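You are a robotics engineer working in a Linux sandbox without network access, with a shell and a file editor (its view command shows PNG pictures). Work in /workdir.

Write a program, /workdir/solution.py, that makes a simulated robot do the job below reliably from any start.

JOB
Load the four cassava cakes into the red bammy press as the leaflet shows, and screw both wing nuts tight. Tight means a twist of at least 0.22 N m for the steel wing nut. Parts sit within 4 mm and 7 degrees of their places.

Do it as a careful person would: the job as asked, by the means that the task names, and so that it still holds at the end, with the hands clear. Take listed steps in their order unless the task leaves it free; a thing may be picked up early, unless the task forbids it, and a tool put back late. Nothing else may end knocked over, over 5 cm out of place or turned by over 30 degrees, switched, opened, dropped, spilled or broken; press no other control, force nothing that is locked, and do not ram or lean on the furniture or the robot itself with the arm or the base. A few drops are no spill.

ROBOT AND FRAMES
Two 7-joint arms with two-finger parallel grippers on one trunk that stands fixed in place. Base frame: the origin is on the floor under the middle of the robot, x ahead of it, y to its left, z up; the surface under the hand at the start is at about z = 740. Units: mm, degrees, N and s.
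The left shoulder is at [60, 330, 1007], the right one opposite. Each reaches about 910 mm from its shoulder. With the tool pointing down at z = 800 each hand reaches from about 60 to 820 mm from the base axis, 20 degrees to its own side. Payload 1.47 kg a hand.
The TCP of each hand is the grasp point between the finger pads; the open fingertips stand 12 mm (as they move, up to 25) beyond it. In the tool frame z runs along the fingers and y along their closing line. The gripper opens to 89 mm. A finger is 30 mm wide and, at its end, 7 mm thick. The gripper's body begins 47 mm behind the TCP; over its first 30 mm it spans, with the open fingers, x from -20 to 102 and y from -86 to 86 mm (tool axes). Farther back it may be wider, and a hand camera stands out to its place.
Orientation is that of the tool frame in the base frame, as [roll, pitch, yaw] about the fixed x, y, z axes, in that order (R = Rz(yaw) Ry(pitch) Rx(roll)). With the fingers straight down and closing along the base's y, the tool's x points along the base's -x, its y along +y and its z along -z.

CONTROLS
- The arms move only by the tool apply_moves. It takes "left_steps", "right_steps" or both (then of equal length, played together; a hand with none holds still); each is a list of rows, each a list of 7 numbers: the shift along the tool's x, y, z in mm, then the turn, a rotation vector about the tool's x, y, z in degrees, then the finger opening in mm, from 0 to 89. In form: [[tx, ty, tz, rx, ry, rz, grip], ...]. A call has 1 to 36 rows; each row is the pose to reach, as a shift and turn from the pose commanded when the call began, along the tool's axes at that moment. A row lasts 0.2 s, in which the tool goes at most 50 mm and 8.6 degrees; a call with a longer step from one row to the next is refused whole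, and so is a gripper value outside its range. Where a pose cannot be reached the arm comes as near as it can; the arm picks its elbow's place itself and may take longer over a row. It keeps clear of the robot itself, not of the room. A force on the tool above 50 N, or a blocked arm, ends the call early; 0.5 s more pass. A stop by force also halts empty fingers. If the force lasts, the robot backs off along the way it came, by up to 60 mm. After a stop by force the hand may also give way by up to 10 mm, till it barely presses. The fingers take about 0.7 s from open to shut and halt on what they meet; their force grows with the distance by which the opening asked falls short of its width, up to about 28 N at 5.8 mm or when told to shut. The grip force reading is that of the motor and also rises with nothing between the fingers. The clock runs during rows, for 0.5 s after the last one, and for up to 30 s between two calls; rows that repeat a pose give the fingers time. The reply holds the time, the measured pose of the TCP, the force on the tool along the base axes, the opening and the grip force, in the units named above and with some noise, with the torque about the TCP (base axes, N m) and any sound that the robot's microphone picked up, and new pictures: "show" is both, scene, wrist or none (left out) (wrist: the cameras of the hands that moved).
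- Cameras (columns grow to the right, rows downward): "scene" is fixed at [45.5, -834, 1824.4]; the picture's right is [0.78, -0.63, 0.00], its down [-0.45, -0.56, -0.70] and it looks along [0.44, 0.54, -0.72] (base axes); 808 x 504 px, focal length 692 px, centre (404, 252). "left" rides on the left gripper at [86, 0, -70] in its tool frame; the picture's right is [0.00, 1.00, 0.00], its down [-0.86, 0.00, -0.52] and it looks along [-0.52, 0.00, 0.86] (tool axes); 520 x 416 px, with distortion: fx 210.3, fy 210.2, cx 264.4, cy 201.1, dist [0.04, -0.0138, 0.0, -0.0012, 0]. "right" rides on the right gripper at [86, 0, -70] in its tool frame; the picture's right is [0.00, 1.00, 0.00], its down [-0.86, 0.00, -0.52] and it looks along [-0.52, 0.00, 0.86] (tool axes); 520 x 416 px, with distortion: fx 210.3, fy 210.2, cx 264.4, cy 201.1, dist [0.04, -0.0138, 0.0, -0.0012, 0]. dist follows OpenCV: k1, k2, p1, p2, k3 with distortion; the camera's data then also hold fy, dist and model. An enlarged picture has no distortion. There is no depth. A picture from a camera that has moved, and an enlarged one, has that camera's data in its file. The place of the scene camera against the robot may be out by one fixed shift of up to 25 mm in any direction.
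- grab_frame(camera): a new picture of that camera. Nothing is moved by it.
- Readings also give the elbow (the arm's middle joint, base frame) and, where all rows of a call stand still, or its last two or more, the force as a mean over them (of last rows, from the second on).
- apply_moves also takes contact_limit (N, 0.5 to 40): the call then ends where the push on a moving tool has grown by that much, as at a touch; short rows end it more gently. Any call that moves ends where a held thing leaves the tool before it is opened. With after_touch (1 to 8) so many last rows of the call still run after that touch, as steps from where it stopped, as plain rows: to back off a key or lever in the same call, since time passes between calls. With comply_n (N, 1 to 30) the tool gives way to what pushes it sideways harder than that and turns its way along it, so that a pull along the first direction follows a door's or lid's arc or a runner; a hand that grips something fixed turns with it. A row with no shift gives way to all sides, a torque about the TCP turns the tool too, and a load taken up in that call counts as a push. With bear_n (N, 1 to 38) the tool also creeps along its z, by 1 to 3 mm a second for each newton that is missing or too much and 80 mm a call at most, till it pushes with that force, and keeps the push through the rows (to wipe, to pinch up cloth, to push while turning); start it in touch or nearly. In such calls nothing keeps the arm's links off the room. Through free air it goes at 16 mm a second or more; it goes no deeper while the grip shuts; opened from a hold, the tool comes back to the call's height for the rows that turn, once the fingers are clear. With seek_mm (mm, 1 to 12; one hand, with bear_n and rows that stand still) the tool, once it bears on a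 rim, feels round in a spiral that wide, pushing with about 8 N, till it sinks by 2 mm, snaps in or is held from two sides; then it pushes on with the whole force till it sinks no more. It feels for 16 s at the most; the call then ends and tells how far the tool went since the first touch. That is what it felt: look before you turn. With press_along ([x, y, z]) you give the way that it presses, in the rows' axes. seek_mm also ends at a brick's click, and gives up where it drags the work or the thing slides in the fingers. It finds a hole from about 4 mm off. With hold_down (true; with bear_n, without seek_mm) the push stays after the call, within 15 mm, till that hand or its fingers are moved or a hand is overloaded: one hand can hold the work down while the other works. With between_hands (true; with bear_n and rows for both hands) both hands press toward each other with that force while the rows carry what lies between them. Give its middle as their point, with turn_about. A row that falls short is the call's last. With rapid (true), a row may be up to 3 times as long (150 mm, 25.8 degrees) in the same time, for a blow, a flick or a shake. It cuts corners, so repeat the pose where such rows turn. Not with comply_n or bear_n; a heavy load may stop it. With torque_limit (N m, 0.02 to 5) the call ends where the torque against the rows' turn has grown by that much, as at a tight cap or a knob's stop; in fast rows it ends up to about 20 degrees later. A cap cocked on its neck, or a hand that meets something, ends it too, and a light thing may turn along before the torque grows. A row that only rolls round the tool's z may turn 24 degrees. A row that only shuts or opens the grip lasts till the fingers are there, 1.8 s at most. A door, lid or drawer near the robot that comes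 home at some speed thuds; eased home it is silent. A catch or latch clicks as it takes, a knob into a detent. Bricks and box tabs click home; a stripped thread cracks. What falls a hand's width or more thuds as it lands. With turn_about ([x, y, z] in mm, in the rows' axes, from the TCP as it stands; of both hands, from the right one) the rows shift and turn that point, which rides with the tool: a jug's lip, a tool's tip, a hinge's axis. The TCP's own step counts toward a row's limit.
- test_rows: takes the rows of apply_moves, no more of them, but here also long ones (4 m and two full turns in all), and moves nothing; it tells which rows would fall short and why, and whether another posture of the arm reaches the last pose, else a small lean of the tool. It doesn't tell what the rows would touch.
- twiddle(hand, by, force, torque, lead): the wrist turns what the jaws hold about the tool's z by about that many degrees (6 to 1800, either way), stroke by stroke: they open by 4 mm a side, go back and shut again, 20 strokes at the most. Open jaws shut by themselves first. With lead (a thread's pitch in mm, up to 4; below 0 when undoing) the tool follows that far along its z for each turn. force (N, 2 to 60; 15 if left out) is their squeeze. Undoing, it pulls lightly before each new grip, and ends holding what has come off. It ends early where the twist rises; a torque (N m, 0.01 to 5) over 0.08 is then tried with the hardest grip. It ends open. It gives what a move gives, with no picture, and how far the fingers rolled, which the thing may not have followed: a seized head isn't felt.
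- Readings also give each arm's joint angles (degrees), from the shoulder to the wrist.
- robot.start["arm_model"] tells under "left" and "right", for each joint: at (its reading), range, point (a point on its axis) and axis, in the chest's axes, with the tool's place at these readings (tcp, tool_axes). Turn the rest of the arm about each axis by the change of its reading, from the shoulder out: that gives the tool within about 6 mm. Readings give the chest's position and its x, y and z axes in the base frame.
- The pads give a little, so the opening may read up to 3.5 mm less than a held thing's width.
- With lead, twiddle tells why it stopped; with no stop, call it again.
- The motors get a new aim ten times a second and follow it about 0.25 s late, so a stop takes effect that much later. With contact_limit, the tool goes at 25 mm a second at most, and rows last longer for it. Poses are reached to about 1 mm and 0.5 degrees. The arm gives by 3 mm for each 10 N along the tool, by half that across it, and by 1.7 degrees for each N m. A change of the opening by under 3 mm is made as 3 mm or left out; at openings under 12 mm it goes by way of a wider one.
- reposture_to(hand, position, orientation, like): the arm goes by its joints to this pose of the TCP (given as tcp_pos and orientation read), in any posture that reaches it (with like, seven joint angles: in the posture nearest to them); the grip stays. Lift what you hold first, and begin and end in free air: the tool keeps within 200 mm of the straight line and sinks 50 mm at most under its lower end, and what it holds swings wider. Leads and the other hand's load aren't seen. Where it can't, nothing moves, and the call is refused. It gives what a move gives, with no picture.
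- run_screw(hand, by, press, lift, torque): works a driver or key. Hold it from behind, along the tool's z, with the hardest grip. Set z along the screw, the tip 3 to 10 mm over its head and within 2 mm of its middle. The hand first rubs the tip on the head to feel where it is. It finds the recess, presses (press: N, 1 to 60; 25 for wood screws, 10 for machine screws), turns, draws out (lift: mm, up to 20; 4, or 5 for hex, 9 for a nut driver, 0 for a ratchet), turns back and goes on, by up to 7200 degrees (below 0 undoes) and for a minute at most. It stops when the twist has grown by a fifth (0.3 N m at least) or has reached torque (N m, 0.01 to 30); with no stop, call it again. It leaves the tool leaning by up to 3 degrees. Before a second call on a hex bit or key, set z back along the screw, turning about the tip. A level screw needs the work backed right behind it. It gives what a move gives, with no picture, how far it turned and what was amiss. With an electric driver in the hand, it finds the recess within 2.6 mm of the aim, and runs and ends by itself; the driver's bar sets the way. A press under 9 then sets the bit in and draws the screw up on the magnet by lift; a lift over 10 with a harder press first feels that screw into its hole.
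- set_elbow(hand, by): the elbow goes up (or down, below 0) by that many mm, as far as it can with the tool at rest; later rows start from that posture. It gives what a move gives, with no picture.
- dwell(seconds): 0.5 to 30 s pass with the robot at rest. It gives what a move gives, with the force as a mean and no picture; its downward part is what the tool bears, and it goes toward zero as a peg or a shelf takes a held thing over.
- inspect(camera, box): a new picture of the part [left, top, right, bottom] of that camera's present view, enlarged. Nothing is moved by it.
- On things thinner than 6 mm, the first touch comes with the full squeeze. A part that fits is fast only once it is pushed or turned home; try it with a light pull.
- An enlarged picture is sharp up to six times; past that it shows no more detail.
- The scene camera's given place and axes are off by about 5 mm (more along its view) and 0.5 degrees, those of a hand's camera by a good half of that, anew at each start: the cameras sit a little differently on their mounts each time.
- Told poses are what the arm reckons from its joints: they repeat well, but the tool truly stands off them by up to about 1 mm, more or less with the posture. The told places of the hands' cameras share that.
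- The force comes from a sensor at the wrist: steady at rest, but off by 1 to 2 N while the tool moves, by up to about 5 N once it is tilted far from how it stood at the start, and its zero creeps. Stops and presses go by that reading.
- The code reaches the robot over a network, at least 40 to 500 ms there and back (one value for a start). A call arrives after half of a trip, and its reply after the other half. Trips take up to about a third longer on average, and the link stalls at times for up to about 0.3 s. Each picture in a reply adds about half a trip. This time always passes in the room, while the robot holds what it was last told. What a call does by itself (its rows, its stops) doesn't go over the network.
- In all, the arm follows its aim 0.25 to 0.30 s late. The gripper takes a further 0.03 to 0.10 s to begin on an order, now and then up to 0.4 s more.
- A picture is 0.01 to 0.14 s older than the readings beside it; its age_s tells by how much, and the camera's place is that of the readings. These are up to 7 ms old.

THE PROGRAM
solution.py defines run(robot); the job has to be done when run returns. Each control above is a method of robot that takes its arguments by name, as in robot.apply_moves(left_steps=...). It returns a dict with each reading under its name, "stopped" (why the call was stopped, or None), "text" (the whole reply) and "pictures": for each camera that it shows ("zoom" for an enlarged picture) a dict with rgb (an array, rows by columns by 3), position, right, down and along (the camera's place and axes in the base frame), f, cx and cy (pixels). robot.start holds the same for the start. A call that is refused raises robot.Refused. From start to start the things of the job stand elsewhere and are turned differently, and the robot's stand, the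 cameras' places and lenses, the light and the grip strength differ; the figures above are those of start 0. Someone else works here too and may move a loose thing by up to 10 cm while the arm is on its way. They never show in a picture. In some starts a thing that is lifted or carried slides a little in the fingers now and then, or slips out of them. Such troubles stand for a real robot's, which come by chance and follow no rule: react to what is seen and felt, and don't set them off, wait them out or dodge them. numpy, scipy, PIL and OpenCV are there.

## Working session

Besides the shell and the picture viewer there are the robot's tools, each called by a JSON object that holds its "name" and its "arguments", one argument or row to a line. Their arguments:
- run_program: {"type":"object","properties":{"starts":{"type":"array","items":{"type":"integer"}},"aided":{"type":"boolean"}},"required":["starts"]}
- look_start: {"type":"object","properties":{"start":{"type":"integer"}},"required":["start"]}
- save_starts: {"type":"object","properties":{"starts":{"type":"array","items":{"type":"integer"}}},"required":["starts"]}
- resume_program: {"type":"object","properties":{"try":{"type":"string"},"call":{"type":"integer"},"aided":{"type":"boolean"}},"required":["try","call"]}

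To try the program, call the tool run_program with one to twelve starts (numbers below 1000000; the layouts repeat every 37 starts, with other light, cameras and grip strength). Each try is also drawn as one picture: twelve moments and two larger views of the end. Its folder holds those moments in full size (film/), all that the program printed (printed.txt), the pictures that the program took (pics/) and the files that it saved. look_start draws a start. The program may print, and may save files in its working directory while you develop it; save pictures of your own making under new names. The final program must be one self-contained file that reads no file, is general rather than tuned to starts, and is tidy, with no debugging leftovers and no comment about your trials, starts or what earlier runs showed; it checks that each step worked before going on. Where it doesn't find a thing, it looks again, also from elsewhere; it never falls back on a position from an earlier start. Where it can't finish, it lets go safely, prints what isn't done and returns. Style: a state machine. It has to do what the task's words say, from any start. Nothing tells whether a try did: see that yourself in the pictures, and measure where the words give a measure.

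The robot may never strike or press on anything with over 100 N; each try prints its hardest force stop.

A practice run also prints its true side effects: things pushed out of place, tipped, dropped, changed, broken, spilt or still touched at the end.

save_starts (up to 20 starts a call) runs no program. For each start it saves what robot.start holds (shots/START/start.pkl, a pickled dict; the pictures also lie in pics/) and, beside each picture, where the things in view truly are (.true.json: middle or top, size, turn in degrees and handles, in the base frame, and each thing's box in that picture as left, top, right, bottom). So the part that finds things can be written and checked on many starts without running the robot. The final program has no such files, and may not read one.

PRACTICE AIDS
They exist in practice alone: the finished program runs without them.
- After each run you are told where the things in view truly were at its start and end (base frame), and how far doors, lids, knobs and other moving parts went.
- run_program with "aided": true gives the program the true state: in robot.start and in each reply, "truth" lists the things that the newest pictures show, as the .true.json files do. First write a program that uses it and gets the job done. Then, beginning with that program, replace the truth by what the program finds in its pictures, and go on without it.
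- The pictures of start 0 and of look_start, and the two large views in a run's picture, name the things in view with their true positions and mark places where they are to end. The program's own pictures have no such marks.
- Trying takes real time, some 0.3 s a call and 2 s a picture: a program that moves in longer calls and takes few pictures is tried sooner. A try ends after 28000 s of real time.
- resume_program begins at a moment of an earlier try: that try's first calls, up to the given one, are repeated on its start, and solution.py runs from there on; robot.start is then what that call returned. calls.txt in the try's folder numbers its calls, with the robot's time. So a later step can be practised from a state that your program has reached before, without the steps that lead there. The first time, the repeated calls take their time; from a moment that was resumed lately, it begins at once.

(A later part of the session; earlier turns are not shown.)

```bash
cd /workdir; cat src/a_head.py src/e_hand.py; cat dev/exp_cake.py
```

```text
"""Loads four cassava cakes into the bammy press and screws both wing nuts tight.

The order is the leaflet's: rings, cakes, plungers, bar, wing nuts. Every part is found
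with the hand cameras by fitting its outline, measured again in the fingers, lowered under
a force limit and checked before the next one is fetched. Units are mm, degrees and N.
"""
from collections import namedtuple
from functools import lru_cache
from itertools import product

import cv2
import numpy as np
from scipy.optimize import least_squares, linear_sum_assignment
from scipy.spatial.transform import Rotation

UP = np.array([0.0, 0.0, 1.0])
TABLE = 740.0

# The press: heights in the base frame, places along its long axis.
PLATE_TOP, RIM_TOP, STUD_TOP = 760.0, 767.0, 849.5
PLATE_HALF = (178.0, 48.0)
SEATS = (-99.0, -33.0, 33.0, 99.0)
STUDS = (-153.0, 153.0)
DRAIN_RADIUS = 12.0
THREAD_PITCH = 1.25

# The leaflet stands on its lower edge and leans back.
LEAFLET_WIDTH, LEAFLET_DEPTH, LEAFLET_HEIGHT = 420.0, 193.0, 265.0
# How far from the press, ahead and to the sides, things can stand on the table.
WORKPLACE = np.array([355.0, 585.0])
TRAY_HALF, TRAY_FLOOR, TRAY_TOP = 90.0, 744.0, 752.0

# The hand: half the width of a pad, and its camera in the tool frame.
PAD_HALF = 16.0
CAMERA_PLACE = np.array([86.0, 0.0, -70.0])
CAMERA_AXES = np.array([[0.0, 1.0, 0.0], [-0.856, 0.0, -0.517], [-0.517, 0.0, 0.856]]).T
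CAMERA_FOCAL, CAMERA_CENTRE, CAMERA_SIZE = 212.0, np.array([262.0, 204.0]), np.array([520, 416])


# ---------------------------------------------------------------- geometry

def unit(v):
    v = np.asarray(v, float)
    return v / (np.linalg.norm(v, axis=-1, keepdims=True) + 1e-12)


def wrap(angle):
    return (angle + 180.0) % 360.0 - 180.0


def turn(vector):
    """Rotation matrix of a rotation vector in degrees."""
    return Rotation.from_rotvec(vector, degrees=True).as_matrix()


def turn_vector(matrix):
    return Rotation.from_matrix(matrix).as_rotvec(degrees=True)


def about_z(angle):
    return turn(np.multiply.outer(angle, UP))


def heading(v):
    return np.degrees(np.arctan2(v[..., 1], v[..., 0]))


def toward(angle):
    a = np.radians(angle)
    return np.stack([np.cos(a), np.sin(a), np.zeros_like(a)], -1)


def angle_between(a, b):
    return np.degrees(np.arccos(np.clip((unit(a) * unit(b)).sum(-1), -1, 1)))


def dot(a, b):
    return (a * b).sum(-1)


def flat_norm(v):
    return np.hypot(v[..., 0], v[..., 1])


def flat_distance(a, b):
    return float(np.hypot(a[0] - b[0], a[1] - b[1]))


def disc(radius, step):
    """Level shifts on a square grid, up to the radius."""
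    line = np.arange(-int(radius / step), int(radius / step) + 1) * step
    grid = np.stack(np.meshgrid(line, line, 0.0), -1).reshape(-1, 3)
    return grid[flat_norm(grid) <= radius]


class Pose:
    """A frame: its origin p and its axes, the columns of R."""

    def __init__(self, p, R=None):
        self.p = np.array(p, float)
        self.R = np.eye(3) if R is None else np.array(R, float)

    def __call__(self, points):
        return np.asarray(points, float) @ self.R.T + self.p

    def __matmul__(self, other):
        return Pose(self(other.p), self.R @ other.R)

    def local(self, points):
        return (np.asarray(points, float) - self.p) @ self.R

    def inverse(self):
        return Pose(-self.p @ self.R, self.R.T)

    def shifted(self, by):
        return Pose(self.p + by, self.R)

    def raised(self, by):
        return self.shifted(by * UP)

    def turned(self, R, about):
        return Pose(about + R @ (self.p - about), R @ self.R)

    def gap(self, other):
        """Distance and angle to another pose."""
        return np.linalg.norm(other.p - self.p), np.linalg.norm(turn_vector(self.R.T @ other.R))

    @property
    def axis(self):
        return self.R[:, 2]

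    @property
    def lean(self):
        return angle_between(self.axis, UP)
# ---------------------------------------------------------------- the arms

class Trouble(Exception):
    """A step did not work out; the job looks again and goes on from what it then sees."""


def tool_axes(yaw, tilt):
    """Fingers down with the camera trailing the heading yaw; tilt leans the fingers toward it."""
    return about_z(yaw) @ turn(np.multiply.outer(tilt, [0.0, -1.0, 0.0])) @ np.diag([-1.0, 1.0, -1.0])


def straight(start, end, step):
    """Poses along the straight way from one pose to another, at most step mm apart."""
    vector = turn_vector(start.R.T @ end.R)
    count = int(max(np.linalg.norm(end.p - start.p) / step, np.linalg.norm(vector) / min(step, 7))) + 1
    return [Pose(start.p + (end.p - start.p) * s, start.R @ turn(vector * s)) for s in np.arange(1, count + 1) / count]


class Hand:
    """One arm with its gripper and camera."""

    def __init__(self, robot, name, readings, world):
        self.robot, self.name, self.readings, self.world = robot, name, readings, world
        self.side = 1 if name == "left" else -1
        self.shoulder = np.add(readings["chest position"], (60, 330 * self.side, 0))
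        self.asked = min(89.0, self.read("opening"))
        self.correction, self.calibrated = np.zeros(6), False
        place = self.shoulder + (500, 250 * self.side, 50)
        self.parking = Pose(place, tool_axes(heading(place - self.shoulder) + 90 * self.side, 0.0))

    def read(self, name):
        return self.readings[f"{self.name}_{name}"]

    @property
    def pose(self):
        return Pose(self.read("tcp_pos"), Rotation.from_euler("xyz", self.read("orientation"), degrees=True).as_matrix())

    def command(self, control, **arguments):
        reply = getattr(self.robot, control)(**arguments)
        self.readings.update(reply)
        return reply

    @property
    def gripping(self):
        return self.read("gripper_force") > 0.6

    # Reach

    def twist_of(self, positions, axes):
        """The tool's yaw against the arm's bearing, 0 to 360 over the range of the last joint."""
        return self.side * (heading(axes[..., 1]) - 90 - heading(positions - self.shoulder)) % 360

    @property
    def twist(self):
        joint = 180 + self.read("joint angles")[6]
        return joint + wrap(self.twist_of(self.pose.p, self.pose.R) - joint)

    @property
    def winding(self):
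        """How far the upper arm has wound out of the posture with the elbow on top."""
        return abs(self.read("joint angles")[2])

    def slack(self, positions, axes):
        """How far tool poses lie inside the arm's range, in mm or degrees; below 0 is outside."""
        z = axes[..., 2]
        wrist = positions - 247 * z - self.shoulder
        outward = toward(heading(wrist))
        forearm = outward
        for _ in range(3):
            inward = unit(dot(forearm, z)[..., None] * z - forearm)
            arm = wrist + 76 * inward
            length = np.linalg.norm(arm, axis=-1)
            drop = (np.arccos(np.clip((length ** 2 + 351 ** 2 - 298 ** 2) / (2 * 351 * length), -1, 1))
                    + np.radians(12.7) - np.arcsin(arm[..., 2] / length))[..., None]
            forearm = toward(heading(arm)) * np.cos(drop) - UP * np.sin(drop)
        return np.minimum.reduce([
            638 - length, flat_norm(arm) - 190, flat_norm(wrist + self.shoulder) - 290,
            3 * (angle_between(axes[..., 0], inward) - 10), 3 * (angle_between(z, forearm) - 18),
            angle_between(inward, outward) - 85])

    def gaps(self, positions, axes, opening, without=None, load=None, swept=False):
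        """For each tool pose, the free room round each point of the hand and of its load."""
        points, room = hand_points(round(opening), swept)
        if load is not None:
            points, room = np.vstack([points, load]), np.r_[room, np.zeros(len(load))]
        cloud = positions[:, None] + points @ np.swapaxes(axes, 1, 2)
        return self.world.distance(cloud, 26, without) - room, cloud[..., 2] - TABLE - room

    # Moving

    def follow(self, poses, **options):
        """Moves through the poses; gives the reason if the robot stopped on the way."""
        poses = list(poses)
        while poses:
            here, rows = self.pose, [np.zeros(6)]
            while poses and len(rows) <= 36:
                row = np.r_[here.local(poses[0].p), turn_vector(here.R.T @ poses[0].R)]
                if len(rows) > 1 and (np.linalg.norm(row[3:]) > 150 or np.linalg.norm(row[3:] - rows[-1][3:]) > 8.5):
                    break
                rows.append(row)
                poses.pop(0)
            steps = [[*map(float, row), float(self.asked)] for row in rows[1:]]
            stopped = self.command("apply_moves", **{f"{self.name}_steps": steps}, **options)["stopped"]
            if stopped:
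                return stopped
        return None

    def go(self, poses):
        """Follows the poses through free air and checks that it has arrived."""
        stopped = self.follow([*poses, poses[-1]])
        distance, angle = self.pose.gap(poses[-1])
        if stopped or distance > 5 or angle > 3:
            raise Trouble(stopped or f"the {self.name} arm fell {distance:.0f} mm and {angle:.0f} degrees short")

    def go_straight(self, goal, step=20):
        self.go(straight(self.pose, goal, step))

    def settle(self, goal, tolerance=0.35):
        """Takes out what is left of the level distance to the goal."""
        for _ in range(3):
            if flat_distance(self.pose.p, goal.p) > tolerance:
                self.go([goal])

    def lower(self, goal, force, step=1.5):
        """Goes down gently until it is at the goal or meets this force; gives what is left."""
        self.follow(straight(self.pose, goal, step), contact_limit=force)
        return self.pose.p[2] - goal.p[2]

    def seek(self, width):
        """Bears down lightly and feels round in a spiral for the hole under what it holds."""
        down = (-UP @ self.pose.R).tolist()
        self.follow([self.pose] * 2, bear_n=4.5, seek_mm=width, press_along=down)

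    def wiggle(self):
        """Bears down a little and sways what it holds, so that it slips off a ledge."""
        pose = self.pose.raised(-1)
        swayed = [pose.turned(about_z(angle), pose.p) for angle in (0.8, -0.8)]
        swayed += [pose.shifted(side * pose.R[:, 1]) for side in (1.3, -1.3)]
        self.follow([*(pose for pose in swayed for _ in range(3)), pose])

    def roll(self, by, step, torque):
        """Turns the hand about its axis along the thread; tells whether this torque stopped it."""
        angles = np.linspace(0, by, min(36, int(abs(by) / step) + 1) + 1)[1:].tolist()
        steps = [[0.0, 0.0, max(0.0, angle) / 360 * THREAD_PITCH, 0.0, 0.0, angle, self.asked] for angle in angles]
        stopped = self.command("apply_moves", **{f"{self.name}_steps": steps}, torque_limit=torque)["stopped"]
        if stopped and "torque" not in stopped:
            raise Trouble(stopped)
        return bool(stopped)

    def set_opening(self, opening, rows=1):
        self.asked = float(np.clip(opening, 0, 89))
        self.follow([self.pose] * rows)

    def travel(self, goal, opening=None, load=None):
        """Rises, swings round the shoulder as low as is safe, and sinks to the goal."""
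        opening = self.asked if opening is None else opening
        start = self.pose
        way = self.way(start, goal, max(opening, self.read("opening")), load)
        rise = straight(start, way[0], 20) + way[:1] if way[0].p[2] > start.p[2] + 1 else []
        if rise and opening != self.asked:
            self.go(rise)
            rise = []
        self.asked = opening
        sink = way[-1:] + straight(way[-1], goal, 20) if way[-1].p[2] > goal.p[2] + 1 else []
        self.go(rise + way + sink)

    def way(self, start, goal, opening, load):
        def described(pose, twist):
            offset = pose.p - self.shoulder
            yaw = heading(offset) + self.side * twist
            tilt = np.degrees(np.arctan2(pose.axis @ toward(yaw), -pose.axis[2]))
            return np.r_[heading(offset), flat_norm(offset), twist, tilt, turn_vector(tool_axes(yaw, tilt).T @ pose.R)]

        a, b = described(start, self.twist), described(goal, self.twist_of(goal.p, goal.R))
        least = min(0.0, self.slack(start.p, start.R), self.slack(goal.p, goal.R)) - 2
        fine = np.linspace(0, 1, 400)[:, None]
        early, late, first, middle, last = (np.clip(n * fine - k, 0, 1) for n, k in ((2, 0), (2, 1), (3, 0), (3, 1), (3, 2)))
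        # When the twist changes, when the old tilt goes and when the new one comes.
        timings = ((fine, fine, fine), (early, early, early), (late, late, late), (middle, first, last))
        options = sorted((z + 0.2 * bulge + 2 * arch + 8 * timing, z, bulge, arch, timing)
                         for z in np.arange(min(start.p[2], goal.p[2]), 1150, 12)
                         for bulge, arch in product((0, 80, 170), (0, 80)) for timing in range(len(timings)))
        shapes, bow = {}, np.sin(np.pi * fine)
        for _, z, bulge, arch, timing in options:
            if (bulge, timing) not in shapes:
                twisted, gone, come = timings[timing]
                values = (a * (1 - np.hstack([fine, fine, twisted, *[gone] * 4]))
                          + b * np.hstack([fine, fine, twisted, *[come] * 4]))
                radius = values[:, 1:2] - bulge * bow
                shapes[bulge, timing] = (self.shoulder + toward(values[:, 0]) * radius,
                                         tool_axes(values[:, 0] + self.side * values[:, 2], values[:, 3]) @ turn(values[:, 4:]))
            positions, axes = shapes[bulge, timing]
            positions[:, 2] = np.linspace(max(z, start.p[2]), max(z, goal.p[2]), len(fine)) + arch * bow[:, 0]
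            turned = np.linalg.norm(np.diff(axes, axis=0), axis=(1, 2)) / np.radians(6.5) / np.sqrt(2)
            progress = np.r_[0, np.cumsum(np.maximum(np.linalg.norm(np.diff(positions, axis=0), axis=1) / 32, turned))]
            rows = np.searchsorted(progress, np.linspace(0, progress[-1], int(progress[-1]) + 2)).clip(max=len(fine) - 1)
            positions, axes = positions[rows], axes[rows]
            if self.slack(positions, axes).min() > least:
                around, above = self.gaps(positions, axes, opening, load=load, swept=True)
                if around.min() > 11 and above.min() > 50:
                    return [Pose(p, R) for p, R in zip(positions, axes)]
        raise Trouble(f"the {self.name} arm has no free way")

    def untangle(self):
        """Brings the joints back to their usual posture, at the parking place."""
        orientation = Rotation.from_matrix(self.parking.R).as_euler("xyz", degrees=True)
        self.command("reposture_to", hand=self.name, position=self.parking.p.tolist(),
                     orientation=orientation.tolist(), like=[-27.0, 12.0, 0.0, 85.0, 0.0, 80.0, -90.0])

    def park(self):
        if self.pose.gap(self.parking)[0] > 10 and not (self.winding > 20 and self.pose.p[2] > 1040):
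            self.travel(self.parking)
        if self.winding > 20:
            self.untangle()

    # Looking

    def view(self, box):
        reply = self.robot.inspect(camera=self.name, box=[int(value) for value in box])
        fingers = Shape(finger_solids(self.read("opening")) + PALM)
        return View(reply["pictures"]["zoom"], self.correction, [(fingers, self.pose)])

    def look(self, point, radius):
        """An enlarged picture of what lies within the radius of this point."""
        there = (self.pose @ Pose(CAMERA_PLACE, CAMERA_AXES)).local(point)
        half = np.array([5, 4]) * np.clip(round(radius * CAMERA_FOCAL / there[2] / 4), 9, 52)
        centre = np.clip((there[:2] / there[2] * CAMERA_FOCAL + CAMERA_CENTRE).round(), half, CAMERA_SIZE - half)
        return self.view([*(centre - half), *(centre + half)])

    def viewpoint(self, point, distance, twists, slant=20):
        """The easiest pose from which the camera sees the point that far off the tool's axis."""
        twists, tilts = (grid.ravel() for grid in np.meshgrid(twists, np.arange(-30.0, 31, 10)))
        axes = tool_axes(heading(point - self.shoulder) + self.side * twists, tilts)
        positions = point - axes @ (CAMERA_PLACE + distance * turn([0, -slant, 0]) @ UP)
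        around, above = self.gaps(positions, axes, 89, swept=True)
        slack = self.slack(positions, axes)
        costs = np.abs(tilts) + np.maximum(0, 25 - slack) + 0.05 * np.abs(self.twist_of(positions, axes) - self.twist)
        costs[(slack < 0) | (around.min(1) < 12) | (above.min(1) < 55)] = np.inf
        best = costs.argmin()
        return Pose(positions[best], axes[best]) if np.isfinite(costs[best]) else None

    def calibrate(self, trust):
        """Finds how the camera sits on the hand, from the press's drain holes seen from three sides.

        The press's pose is fitted along, within trust (mm) of where it was thought to be.
        """
        press, sightings = self.world.press, []
        point = press([np.clip(press.local(self.shoulder)[0] - 20, -1, 1) * 33, 0, PLATE_TOP - TABLE])
        for first in (20, 100, 180, 260):
            pose = self.viewpoint(point, 200, np.arange(first, first + 51, 10.0)) if len(sightings) < 3 else None
            if pose:
                self.travel(pose)
                view = self.look(point, 110)
                places, pixels = drain_holes(view, press)
                sightings += [(view, places, pixels)] * (len(places) >= 9)
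        if not sightings:
            return

        def moved(x):
            return Pose(press.p + (x[6], x[7], 0), about_z(x[8]) @ press.R)

        def misses(x):
            found = [(view.correct(x[:6]).project(moved(x)(places)) - pixels).ravel() for view, places, pixels in sightings]
            return np.concatenate([*found, 0.7 * x / (4, 4, 4, 0.5, 0.5, 0.5, trust, trust, trust / 8)])

        x = least_squares(misses, np.zeros(9), loss="soft_l1", f_scale=0.5).x
        if np.median(np.abs(misses(x))) < 1:
            self.correction, self.calibrated = x[:6], True
            self.world.fixtures["press"] = moved(x)


def TRUE(kind,near):
    ts=[t for t in SPY[0].seen if t['name'].endswith(kind)]
    return min(ts,key=lambda t:np.linalg.norm(np.array(t['centre'][:2])-near[:2]))
def untwist(job,slot):
    hand=job.hand; seat=job.world.slot_pose('cake',slot)
    flat=Pose([*seat.p[:2],FOOT['plunger']+fingertip(0)],tool_axes(0.,0.))
    hand,tool=job.planner.upright_stance(flat.raised(30),ALL_ROUND,20); job.use(hand)
    hand.travel(tool,0); hand.settle(tool)
    for force in (3,3.5,4):
        left=hand.lower(tool.raised(-31),2,0.7); t=TRUE('cake',seat.p); note('RECOVER touch left',round(left,1),t['centre'],t['tilt'])
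        if min(t['tilt'],180-t['tilt'])<3: break
        here=Pose([*tool.p[:2],hand.pose.p[2]],tool.R)
        angles=list(range(8,49,8))+list(range(40,-49,-8))+list(range(-40,1,8))
        hand.follow([here.turned(about_z(float(a)),here.p) for a in angles],bear_n=force)
        t=TRUE('cake',seat.p); note('RECOVER twist',force,'left',round(hand.pose.p[2]-flat.p[2],1),t['centre'],t['tilt'],TRUE('ring',seat.p)['centre'])
        if min(t['tilt'],180-t['tilt'])<3: break
    hand.go_straight(tool.raised(25),12); hand.set_opening(70)
    return TRUE('cake',seat.p)['tilt']<3
def EXP(job,seconds=1100):
    job.survey(); w=job.world; pl=job.planner; pl.hands=job.hands[:1]; hand=job.hands[0]; job.use(hand)
    rng=np.random.default_rng(int(abs(w.press.p[1]*100))); k=int(rng.integers(4))
    def plan(part,slot):
        pl.known={}; pl.spoilt=[]; job.misses=0
        return pl.best_move(part,part.pose,lambda g:[pl.slot_goal(part.kind,slot,g)._replace(turns=ALL_ROUND[rng.random(36)<.6])] if part.middle[2]<765 or angle_between(g.tool.axis,-UP)<1 else [])
    def blind(m):
        job.move=m; part=m.part
        part.pose=Pose(part.pose.p,about_z(heading(m.pick.R[:,1])-90))
        hand.travel(m.pick.raised(45),m.opening); hand.lower(m.pick,6,4)
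        for o in CAKE_OPENINGS[1:] if part.kind=='cake' else (m.width-9,): hand.set_opening(o,rows=3)
        w.parts.remove(part); across=hand.pose.R[:,1]
        job.held=hand.pose.inverse()@part.pose.shifted(across*dot(hand.pose.p-m.pick.p,across))
        st='carry'
        while st!='release': st=getattr(job,st)()
        return job.move.slot is not None
    def up():
        job.held,start=None,hand.pose
        hand.go(straight(start,start.raised(12),4)+straight(start.raised(12),start.raised(50),16))
    def sync():
        w.parts=[p for p in w.parts if p.kind not in('ring','cake')]
        for t in SPY[0].seen:
            kind=t['name'].split()[-1]; c=np.array(t['centre'])
            if kind in('ring','cake'):
                flat=min(t['tilt'],180-t['tilt'])<3
                part=Part(kind,Pose(c-SHAPES[kind].middle)); part.flat=flat; part.seat=None
                for s in range(4):
                    p=w.press((SEATS[s],0,0))
                    if flat_distance(p,c)<30: part.seat=s
                    if kind=='ring' and flat and flat_distance(p,c)<2.5 and c[2]<780: part.slot=s; part.pose=Pose([*p[:2],PLATE_TOP])
                w.parts.append(part)
    t0=time.time(); fails=0
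    while time.time()-t0<seconds and fails<8:
        try:
            sync(); rings=w.seated('ring'); cakes=[p for p in w.parts if p.kind=='cake']
            taken={p.seat for p in w.parts if p.kind in('ring','cake')}; free=[s for s in (1,2,0,3) if s not in taken]
            if not rings:
                ms=[m for m in (plan(p,free[0]) for p in w.loose('ring') if p.flat) if m]
                blind(min(ms,key=lambda m:m.cost)); hand.set_opening(59); up(); continue
            a,ring=next(iter(rings.items())); inside=[c for c in cakes if c.seat==a]
            if inside and not inside[0].flat:
                hand.look(ring.pose.p+11*UP,50); untwist(job,a); fails+=.3; continue
            if inside:
                ring.slot=None; w.parts.remove(inside[0]); m=plan(ring,free[0]); w.parts.append(inside[0])
                blind(m); hand.set_opening(59); up(); continue
            v='ABCD'[k%4]; k+=1
            HOLD['cake']=(21,13,42) if v=='D' else (17,9,42)
            cs=[c for c in cakes if c.flat]; cs=[c for c in cs if c.seat is not None] or cs
            ms=[m for m in (plan(p,a) for p in cs) if m]
            if not blind(min(ms,key=lambda m:m.cost)): hand.set_opening(52); up(); continue
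            t0_=TRUE('cake',ring.pose.p); c0=np.array(t0_['centre'])-TRUE('ring',ring.pose.p)['centre']; op=(hand.read('opening'),hand.read('gripper_force'))
            for o in {'A':(50,),'B':(44,),'C':(40.5,43.5),'D':(44,)}[v]: hand.set_opening(o)
            t1=TRUE('cake',ring.pose.p)
            if v!='A': hand.set_opening(52)
            up(); t=TRUE('cake',ring.pose.p)
            note('DROP',v,op,'from',c0,t0_['tilt'],'first',t1['centre'][2],t1['tilt'],'then',t['centre'][2],t['tilt'])
        except Trouble as e:
            note('TROUBLE',e); fails+=1
            hand.set_opening(max(hand.asked,hand.read('opening'))+12); job.held=None
            hand.follow(straight(hand.pose,hand.pose.raised(np.clip(900-hand.pose.p[2],2,70)),10)); hand.view((200,100,330,204))
def run(robot):
    robot=Spy(robot)
    try: EXP(Job(robot))
    except Exception: note('END',traceback.format_exc()[-400:])
```

```bash
cd /workdir; cat src/d_world.py
```

```text
# ---------------------------------------------------------------- what stands on the table

COUNT = {"ring": 4, "cake": 4, "plunger": 4, "bar": 1, "nut": 2}
# In the press: the height of a part's foot, and of the rim that it has to pass.
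FOOT = {"ring": PLATE_TOP, "cake": PLATE_TOP, "plunger": 782.0, "bar": 822.0, "nut": 846.6}
RIM = {"ring": RIM_TOP, "cake": 796.0, "plunger": 796.0, "bar": STUD_TOP, "nut": STUD_TOP}
# How a part can lie when it has fallen over: the lean of its axis, and its roll about that axis.
FALLEN = {"ring": ((90, 0),), "cake": ((90, 0),), "plunger": ((90, 0), (111, 0)),
          "nut": ((90, 0), (90, 19), (90, -19), (122, 0))}
GOOD_FIT, FAIR_FIT = 0.55, 0.48

Patch = namedtuple("Patch", "at size area pixels")

CELL = 3.0
MAP = np.stack(np.meshgrid(np.arange(150, 1080, CELL), np.arange(-990, 690, CELL), 0.0, indexing="ij"), -1)[:, :, 0]


def top_view(views, test, z):
    """A map of the level z: the share of views whose colour there passes the test (NaN: unseen)."""
    votes, seen = np.zeros(MAP.shape[:2]), np.zeros(MAP.shape[:2])
    for view in views:
        pixels = view.project(MAP + z * UP)
        inside = view.contains(pixels)
        votes += inside * test(*np.moveaxis(view.sample(view.field("colour"), pixels), -1, 0))
        seen += inside
    return np.where(seen > 0, votes / np.maximum(seen, 1), np.nan)


def best_rectangle(image, half_length, half_width, angles, allowed=True):
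    """The pose of the rectangle that best fits a patch of a map, its middle where allowed, and how well it does."""
    image = np.nan_to_num(image, nan=0.3).astype(np.float32)
    reach = int((np.hypot(half_length, half_width) + 20) / CELL)
    line = np.arange(-reach, reach + 1) * CELL
    grid = np.stack(np.meshgrid(line, line, 0.0, indexing="ij"), -1)[:, :, 0]

    def match(angle):
        outside = (np.abs(grid @ about_z(angle))[..., :2] - (half_length, half_width)).max(-1)
        inner = np.clip(0.5 - outside / CELL, 0, 1) * (outside > -20)
        band = np.clip(0.5 + outside / CELL, 0, 1) * (outside < 14)
        scores = cv2.filter2D(image, -1, (inner / inner.sum() - band / band.sum()).astype(np.float32)) * allowed
        return scores.max(), angle, np.unravel_index(scores.argmax(), scores.shape)

    rough = max(match(angle) for angle in angles)[1]
    score, angle, cell = max(match(angle) for angle in rough + np.arange(-2.5, 2.6, 0.5))
    return Pose(MAP[cell] + TABLE * UP, about_z(angle)), score


def drain_holes(view, press):
    """The drain holes that a picture shows: their places on the press and their pixels."""
    red, scale = cv2.GaussianBlur(view.rgb[..., 0], (0, 0), 0.6), view.scale(press.p)
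    darkness = (1 - red / (cv2.medianBlur(red, 2 * int(5 * scale) + 1) + 1.0)).astype(np.float32)
    spots = np.minimum(cv2.GaussianBlur(darkness, (0, 0), 0.6 * scale), 0.25)
    shifts, places, pixels = disc(13, 0.6), [], []
    for seat in SEATS:
        holes = toward(np.arange(0.0, 360, 60)) * DRAIN_RADIUS + (seat, 0, PLATE_TOP - TABLE)
        shift = shifts[view.sample(spots, view.project(press(holes) + shifts[:, None])).sum(1).argmax()]
        found = []
        for hole in holes:
            pixel, reach = view.project(press(hole) + shift), int(3.6 * view.scale(press(hole))) + 1
            if view.contains(pixel, reach + 1):
                u, v = pixel.round().astype(int) - reach
                patch = darkness[v:v + 2 * reach + 1, u:u + 2 * reach + 1]
                weights = np.clip(patch / max(patch.max(), 1e-3) - 0.35, 0, 0.4)
                if patch.max() > 0.2 and weights.sum() - weights[1:-1, 1:-1].sum() < 0.1:
                    found.append((hole, np.tensordot(np.indices(patch.shape)[::-1], weights, 2) / weights.sum() + (u, v)))
        if len(found) >= 4:
            places += [hole for hole, _ in found]
            pixels += [pixel for _, pixel in found]
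    return np.array(places), np.array(pixels)


def looks_like(view, kind, pose):
    """Whether the picture has the colour of this kind of part where it would be, or the bar's holes."""
    covered = view.cover(SHAPES[kind].solids, pose)
    if not covered.any():
        return False
    if kind == "bar":
        return view.fit(SHAPES["bar end"], pose, (1, 1, 0.01, 0.01, 0.01, 0.01)).quality > 0.4
    if kind == "cake" and np.median(view.field("colour")[covered]) < 0.95:
        return False
    red, _, blue = np.median(view.field("soft")[covered], axis=0) + 4
    low, high = {"plunger": (1.35, 9), "cake": (0.85, 1.6), "nut": (0.6, 1.45)}.get(kind, (0, 99))
    return low < red / blue < high


def foreign(view, bed, scale):
    """Mask of what lies on the red press or the brown bar and is not of its colour."""
    red, green, blue = np.moveaxis(np.log(view.field("colour")), -1, 0)
    kernel = np.ones((int(5 * scale) + 1,) * 2, np.uint8)
    bed = cv2.erode(bed.astype(np.uint8), kernel) > 0
    if not bed.any():
        return bed
    pale = red - green < 0.35 * np.median((red - green)[bed])
    yellow = green - blue > np.median((green - blue)[bed]) + 0.25
    return cv2.morphologyEx((bed & (pale | yellow)).astype(np.uint8), cv2.MORPH_OPEN, kernel[::2, ::2]) > 0


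def without_lines(view, mask):
    """The mask of edges without the long straight ones, such as those of shadows."""
    blur = 12 * np.clip(view.scale(view.lift(view.limits / 2, TABLE)), 1, 4)
    weights = np.dstack([unit(view.field("grain")) * mask[..., None], mask]).astype(np.float32)
    weights = cv2.GaussianBlur(weights, (0, 0), blur)
    return mask & (flat_norm(weights) < 0.8 * weights[..., 2])


def stood_up(pose, rest=0.0):
    """The pose turned about its foot, the shortest way, until only this rest of a lean is left."""
    return pose.turned(turn(unit(np.cross(pose.axis, UP)) * (pose.lean - rest)), pose.p)


class Part:
    """A ring, cake, plunger, bar or nut; slot is its place in the press once it sits there."""

    def __init__(self, kind, pose, sharpness=0.0, slot=None, propped=False):
        self.kind, self.shape, self.pose = kind, SHAPES[kind], pose
        self.sharpness, self.slot, self.propped, self.last_view = sharpness, slot, propped, None

    @property
    def middle(self):
        return self.pose(self.shape.middle)

    @property
    def upright(self):
        return self.pose.lean < 25


class World:
    """The press, the tray, the leaflet and the parts, as the pictures have shown them."""

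    def __init__(self):
        self.fixtures, self.parts = {}, []

    @property
    def press(self):
        return self.fixtures["press"]

    def loose(self, kind=None):
        return [part for part in self.parts if part.slot is None and kind in (None, part.kind)]

    def seated(self, kind):
        return {part.slot: part for part in self.parts if part.kind == kind and part.slot is not None}

    def free_slots(self, kind):
        return [slot for slot in range(COUNT[kind]) if slot not in self.seated(kind)]

    def missing(self):
        return [kind for kind, count in COUNT.items() if sum(p.kind == kind for p in self.parts) < count]

    def bodies(self, without=None):
        return ([(SHAPES[name], pose) for name, pose in self.fixtures.items()]
                + [(part.shape, part.pose) for part in self.parts if part is not without])

    def screens(self, point, without=None, but=()):
        """What may hide things near this point."""
        return [(shape, pose) for shape, pose in self.bodies(without)
                if shape not in but and flat_distance(pose(shape.middle), point) < shape.size + 90]

    def floor(self, point):
        tray = self.fixtures.get("tray")
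        return TRAY_FLOOR if tray and np.abs(tray.local(point)[:2]).max() < TRAY_HALF else TABLE

    def distance(self, points, limit, without=None):
        """Distance of each point from the nearest thing over the table, up to the limit."""
        flat = points.reshape(-1, 3)
        result = np.full(len(flat), float(limit))
        low = np.flatnonzero(flat[:, 2] < STUD_TOP + 30 + limit)
        for shape, pose in self.bodies(without):
            corners = pose(shape.corners)
            near = low if corners[:, 2].max() < STUD_TOP + 30 else np.arange(len(flat))
            for axis in (1, 0, 2):
                values = flat[near, axis]
                near = near[(values > corners[:, axis].min() - limit) & (values < corners[:, axis].max() + limit)]
            if len(near):
                result[near] = np.minimum(result[near], shape.distance(pose.local(flat[near]), limit))
        return result.reshape(points.shape[:-1])

    def refined(self, views, name, pose):
        """The pose of a large thing by its edges, in the view that shows most of them."""
        fits = [view.locate(SHAPES[name], [pose], 6, screens=self.screens(pose.p, but=[SHAPES[name]]))
                for view in views if len(view.visible(SHAPES[name], pose)[0]) > 30]
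        fits = [fit for fit in fits if fit.quality > GOOD_FIT and fit.pose.gap(pose)[0] < 10]
        return max(fits, key=lambda fit: fit.quality * fit.count).pose if fits else pose

    def find_fixtures(self, views):
        """Finds the press, the tray and the leaflet by colour and size."""
        if "press" not in self.fixtures:
            red = top_view(views, lambda r, g, b: r > 1.5 * np.maximum(g, b), PLATE_TOP - 2)
            pose, score = best_rectangle(red, *PLATE_HALF, np.arange(0, 180, 4.0))
            if score < 0.5:
                return
            self.fixtures["press"] = self.refined(views, "press", pose)

        blue = top_view(views, lambda r, g, b: b > 1.5 * r, TRAY_TOP - 3)
        pose, score = best_rectangle(blue, TRAY_HALF, TRAY_HALF, np.arange(0, 90, 4.0), self.on_table(MAP, 40))
        if score > 0.4:
            self.fixtures["tray"] = self.refined(views, "tray", pose)

        white = top_view(views, lambda r, g, b: np.minimum(r, b) > 1.3, TABLE)
        pose, score = best_rectangle(white, LEAFLET_WIDTH / 2, 7, np.arange(-150, -30, 4.0), self.on_table(MAP, 40))
        if score > 0.3:
            self.fixtures["leaflet"] = self.refined(views, "leaflet", pose @ Pose([0, -7, 0]))

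    def find_bar(self, views):
        """Finds the bar, while it is loose, by colour and size."""
        if self.seated("bar"):
            return
        self.parts = [part for part in self.parts if part.kind != "bar"]
        brown = top_view(views, lambda r, g, b: r > 1.12 * g, TABLE + 15)
        brown[(np.abs(self.press.local(MAP)[..., :2]) < np.add(PLATE_HALF, 6)).all(-1)] = 0
        pose, score = best_rectangle(brown, 172, 18, np.arange(0, 180, 4.0), self.on_table(MAP, 10))
        if score > 0.5:
            self.parts.append(Part("bar", self.refined(views, "bar", pose)))

    def on_table(self, points, margin=0.0):
        return (np.abs(points - self.press.p)[..., :2] < WORKPLACE - margin).all(-1)

    def slot_pose(self, kind, slot):
        ring = self.seated("ring").get(slot) if kind in ("cake", "plunger") else None
        place = ring.pose.p if ring else self.press(({"bar": (0,), "nut": STUDS}.get(kind, SEATS)[slot], 0, 0))
        return Pose([place[0], place[1], FOOT[kind]], self.press.R)

    def sight_ring(self, view, slot, screens):
        """Measures a seated ring anew, since each camera has small errors of its own."""
        ring = self.seated("ring")[slot]
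        screens = screens + [(part.shape, part.pose) for part in self.parts if part.slot is not None and part is not ring]
        fit = view.locate(ring.shape, [ring.pose], 5, (3, 3, 0.8, 0.01, 0.01, 0.01), screens)
        note("target", round(fit.quality, 2), fit.count, fit.pose.p - ring.pose.p)  #dev
        draw(view, ring.shape, fit.pose, screens, True)  #dev
        if fit.quality > GOOD_FIT:
            ring.pose = Pose([*fit.pose.p[:2], FOOT["ring"]])

    def in_slot(self, view, kind, slot):
        """The part of this kind, if the view shows one sitting squarely in this slot."""
        if kind in ("cake", "plunger"):
            self.sight_ring(view, slot, [(SHAPES[kind], self.slot_pose(kind, slot))])
        shape, seat = SHAPES["cake top" if kind == "cake" else kind], self.slot_pose(kind, slot)
        screens = [(part.shape, part.pose) for part in self.parts if part.slot is not None and part.kind != kind]
        poses = [seat @ Pose(np.zeros(3), about_z(angle)) for angle in (range(0, 180, 4) if kind == "nut" else [0])]
        lean = 5 if kind == "nut" else 0.4 if kind == "bar" else 1
        play = 2.5 if kind in ("cake", "plunger") else 4.5
        fit = view.locate(shape, poses, play, (1.5, 1.5, 1.5, lean, lean, 10 if kind == "nut" else 0.5), screens)
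        note("in slot", kind, slot, round(fit.quality, 2), fit.count, fit.pose.p - seat.p, "lean", round(fit.pose.lean, 1))  #dev
        draw(view, shape, fit.pose, screens)  #dev
        square = (flat_distance(fit.pose.p, seat.p) < play + 1 and abs(fit.pose.p[2] - seat.p[2]) < 4
                  and fit.pose.lean < 3 + 2 * lean)
        needed = {"cake": 0.82, "bar": FAIR_FIT}.get(kind, 0.6)
        if square and fit.quality > needed and fit.count > 20 and (kind != "cake" or self.filled(view, slot)):
            return Part(kind, Pose([*fit.pose.p[:2], seat.p[2]], stood_up(fit.pose).R), slot=slot)
        return None

    def filled(self, view, slot):
        """Whether something hides the red floor of a seated ring."""
        ring = self.seated("ring")[slot]
        floor = disc(19, 2) + 0.5 * UP
        pixels = view.project(ring.pose(floor[~ring.shape.hides(floor, ring.pose.local(view.eye))]))
        pixels = pixels[view.contains(pixels)]
        if len(pixels) < 20:
            return False
        red, green, _ = view.sample(view.field("colour"), pixels[None])[0].T
        return np.mean(red > 1.25 * green) < 0.3

    def rest_poses(self, kind, at, fallen, turns=None):
        shape, floor = SHAPES[kind], self.floor(at)
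        if fallen:
            turns = turns or range(0, 180 if kind in ("ring", "cake") else 360, 15)
            return [shape.resting(about_z(a) @ turn([lean, 0, 0]) @ about_z(roll), at, floor)
                    for lean, roll in FALLEN[kind] for a in turns]
        return [shape.resting(about_z(a), at, floor) for a in (range(0, 180, 6) if kind == "nut" else [0])]

    def recognise(self, view, kind, poses, radius, freedom=None, without=None):
        """The best fit of a loose part near these poses; its quality is 0 if the colour is wrong."""
        shape = SHAPES[kind]
        if freedom is None and poses[0].lean > 25:
            freedom = (20, 20, 0.5, 4, 4, 20)
        elif freedom is None:
            freedom = ON_THE_FLAT if kind in ("nut", "bar") else SLIDING
        fit = view.locate(shape, poses, radius, freedom, self.screens(poses[0].p, without))
        seen = fit.count > (0.4 if without else 0.6) * len(shape.outline(fit.pose, view.eye)[0])
        return fit if seen and looks_like(view, kind, fit.pose) else fit._replace(quality=0.0)

    def clutter(self, view):
        """Mask of what a picture shows besides the known things."""
        mask = view.field("edge") > max(6.0, 2.6 * view.field("floor"))
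        beds = [(SHAPES["press"], self.press)] + [(part.shape, part.pose) for part in self.parts if part.kind == "bar"]
        for shape, pose in beds:
            mask &= ~view.cover(shape.solids, pose, 3.5)
            if self.missing():
                mask |= foreign(view, view.cover(shape.solids[:1], pose), view.scale(pose.p))
        mask &= ~view.cover(SHAPES["press"].solids[5:], self.press, 3.5)
        for shape, pose in view.screens + self.bodies():
            if all(shape is not bed for bed, _ in beds):
                mask &= ~view.cover(shape.solids[1:] if shape is SHAPES["tray"] else shape.solids, pose, 3.5)
        return mask

    def refit(self, view, part):
        """The fit of a known part in this view, also if it has rolled, tipped or settled since."""
        poses = [part.pose]
        if not part.upright and not part.propped:
            poses += self.rest_poses(part.kind, part.middle, True, [heading(part.pose.axis) + 90])
        fit = self.recognise(view, part.kind, poses, 10, FREELY if part.propped else None, part)
        for fallen in (False, True) if part.propped or (part.kind == "nut" and fit.quality < 0.7) else ():
            flat = self.recognise(view, part.kind, self.rest_poses(part.kind, part.middle, fallen), 10, None, part)
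            if flat.quality > max(FAIR_FIT, fit.quality - 0.15 * part.propped):
                fit, part.propped = flat, False
        return fit

    def observe(self, view):
        """Brings the loose parts up to date: those that are there, gone or new in this view."""
        doubted = []
        for part in self.loose():
            inside = view.contains(view.project(part.pose(part.shape.corners)))
            if (inside.mean() < 0.45 and not view.contains(view.project(part.middle))
                    or view.scale(part.middle) < 0.6 or angle_between(view.eye - part.middle, UP) > 72):
                continue
            fit = self.refit(view, part)
            if fit.quality > (FAIR_FIT if part.propped or part.kind == "nut" else GOOD_FIT):
                part.last_view = view
                sharpness = view.scale(part.middle) * fit.quality * np.sqrt(fit.count)
                if sharpness > 0.7 * part.sharpness or fit.pose.gap(part.pose)[0] > 2:
                    part.pose, part.sharpness = fit.pose, sharpness
            elif part.kind != "bar" and inside.all() and fit.count > 0.75 * len(part.shape.outline(fit.pose, view.eye)[0]):
                doubted.append(part)
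        self.parts = [part for part in self.parts if part not in doubted]
        self.find_small_things(view)
        clutter = self.clutter(view)
        self.parts += [part for part in doubted
                       if clutter[view.cover(part.shape.solids, part.pose, 1)].mean() > 0.12]

    def patches(self, view):
        """The unexplained patches of a picture, the largest first."""
        mask = without_lines(view, self.clutter(view)).astype(np.uint8)
        count, labels = cv2.connectedComponents(cv2.dilate(mask, np.ones((7, 7), np.uint8)))
        found = []
        for label in range(1, count):
            pixels = np.nonzero((labels == label) & (mask > 0))
            spots = view.lift(np.c_[pixels[::-1]], TABLE + 18)
            at = (spots.min(0) + spots.max(0)) / 2
            patch = Patch(at, flat_norm(spots - at).max(), len(spots) / view.scale(at) ** 2, pixels)
            if 7 < patch.size < 110 and patch.area > 30 and self.on_table(at):
                found.append(patch)
        return sorted(found, key=lambda patch: -patch.area)

    def find_small_things(self, view, lost=None):
        """Tries the outlines of the small parts on each patch; of a lost kind, in any pose."""
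        tried = []
        while len(tried) < (4 if lost else 30) and lost in (None, *self.missing()):
            fresh = [patch for patch in self.patches(view) if all(flat_distance(patch.at, old) > 3 for old in tried)]
            if not fresh:
                return
            tried.append(fresh[0].at)
            part = self.identify_lost(view, lost, fresh[0]) if lost else self.identify(view, fresh[0])
            if part:
                part.last_view = view
                self.parts.append(part)

    def flat_fit(self, view, patch, kind, fallen):
        """The fit of a part that rests on the table or the tray at this patch; of quality 0 if it cannot be."""
        shape, radius = SHAPES[kind], max(12, patch.size - 8) if kind == "nut" else max(22, patch.size)
        fit = self.recognise(view, kind, self.rest_poses(kind, patch.at, fallen), radius)
        middle = fit.pose(shape.middle)
        possible = self.distance(middle[None], 12)[0] > 4 and self.on_table(middle)
        if kind == "nut":
            # Its small outline also fits a piece of a larger thing, so it has to explain the patch.
            possible = (possible and view.contains(view.project(fit.pose(shape.corners))).all()
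                        and view.cover(shape.solids, fit.pose, 4)[patch.pixels].mean() > 0.8)
        return fit._replace(quality=fit.quality * possible)

    def identify(self, view, patch):
        """The part that rests flat at this patch, if there is one."""
        rounds = [([("ring", False), ("cake", False), ("plunger", False)], 0.78),
                  ([("nut", False), ("nut", True)], GOOD_FIT),
                  ([(kind, True) for kind in ("ring", "cake", "plunger") if kind in self.missing()], 0.7)]
        fits = []
        for trials, needed in rounds:
            fits += [(kind, self.flat_fit(view, patch, kind, fallen)) for kind, fallen in trials]
            good = [(kind, fit) for kind, fit in fits if fit.quality > needed]
            if good:
                kind, fit = max(good, key=lambda pair: pair[1].quality ** 4 * pair[1].count)
                return Part(kind, fit.pose, view.scale(patch.at) * fit.quality * np.sqrt(fit.count))
        return None

    def identify_lost(self, view, kind, patch):
        """A lost part at this patch: one that shows only faintly, lies on top of something or leans on it."""
        flat = max((self.flat_fit(view, patch, kind, fallen) for fallen in (False, True)), key=lambda fit: fit.quality)
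        if flat.quality > FAIR_FIT:
            return Part(kind, flat.pose)
        shape, fits = SHAPES[kind], []
        leans = np.arange(0, 91 if kind in ("ring", "cake") else 181, 22.5)
        axes = [about_z(a) @ turn([lean, 0, 0]) @ about_z(spin) for lean in leans
                for a in (range(0, 360, 30) if lean % 180 else [0])
                for spin in ([0] if kind != "nut" else (0, 60, 120) if lean % 180 else range(0, 180, 20))]
        for level in (TABLE + 4, PLATE_TOP + 3, RIM["cake"], FOOT["bar"] + 18):
            middle = view.lift(view.project(patch.at), level + shape.middle[2] + 2)
            if level < PLATE_TOP or self.distance(middle[None], 60)[0] < shape.size + 12:
                poses = [Pose(middle - R @ shape.middle, R) for R in axes]
                fit = self.recognise(view, kind, poses, max(16, patch.size - 10), FREELY)
                corners = fit.pose(shape.corners)
                gap = min(corners[:, 2].min() - TABLE, self.distance(corners, 30).min())
                note("propped", kind, level, round(fit.quality, 2), fit.count, fit.pose(shape.middle), round(fit.pose.lean), "gap", round(gap, 1))  #dev
                if fit.quality > FAIR_FIT and -5 < gap < 10:
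                    fits.append(fit)
        if not fits:
            return None
        pose = max(fits, key=lambda fit: fit.quality).pose
        if kind in ("ring", "cake") and pose.lean > 90:
            pose = pose.turned(turn(180 * pose.R[:, 0]), pose(shape.middle))
        return Part(kind, pose, propped=True)
```

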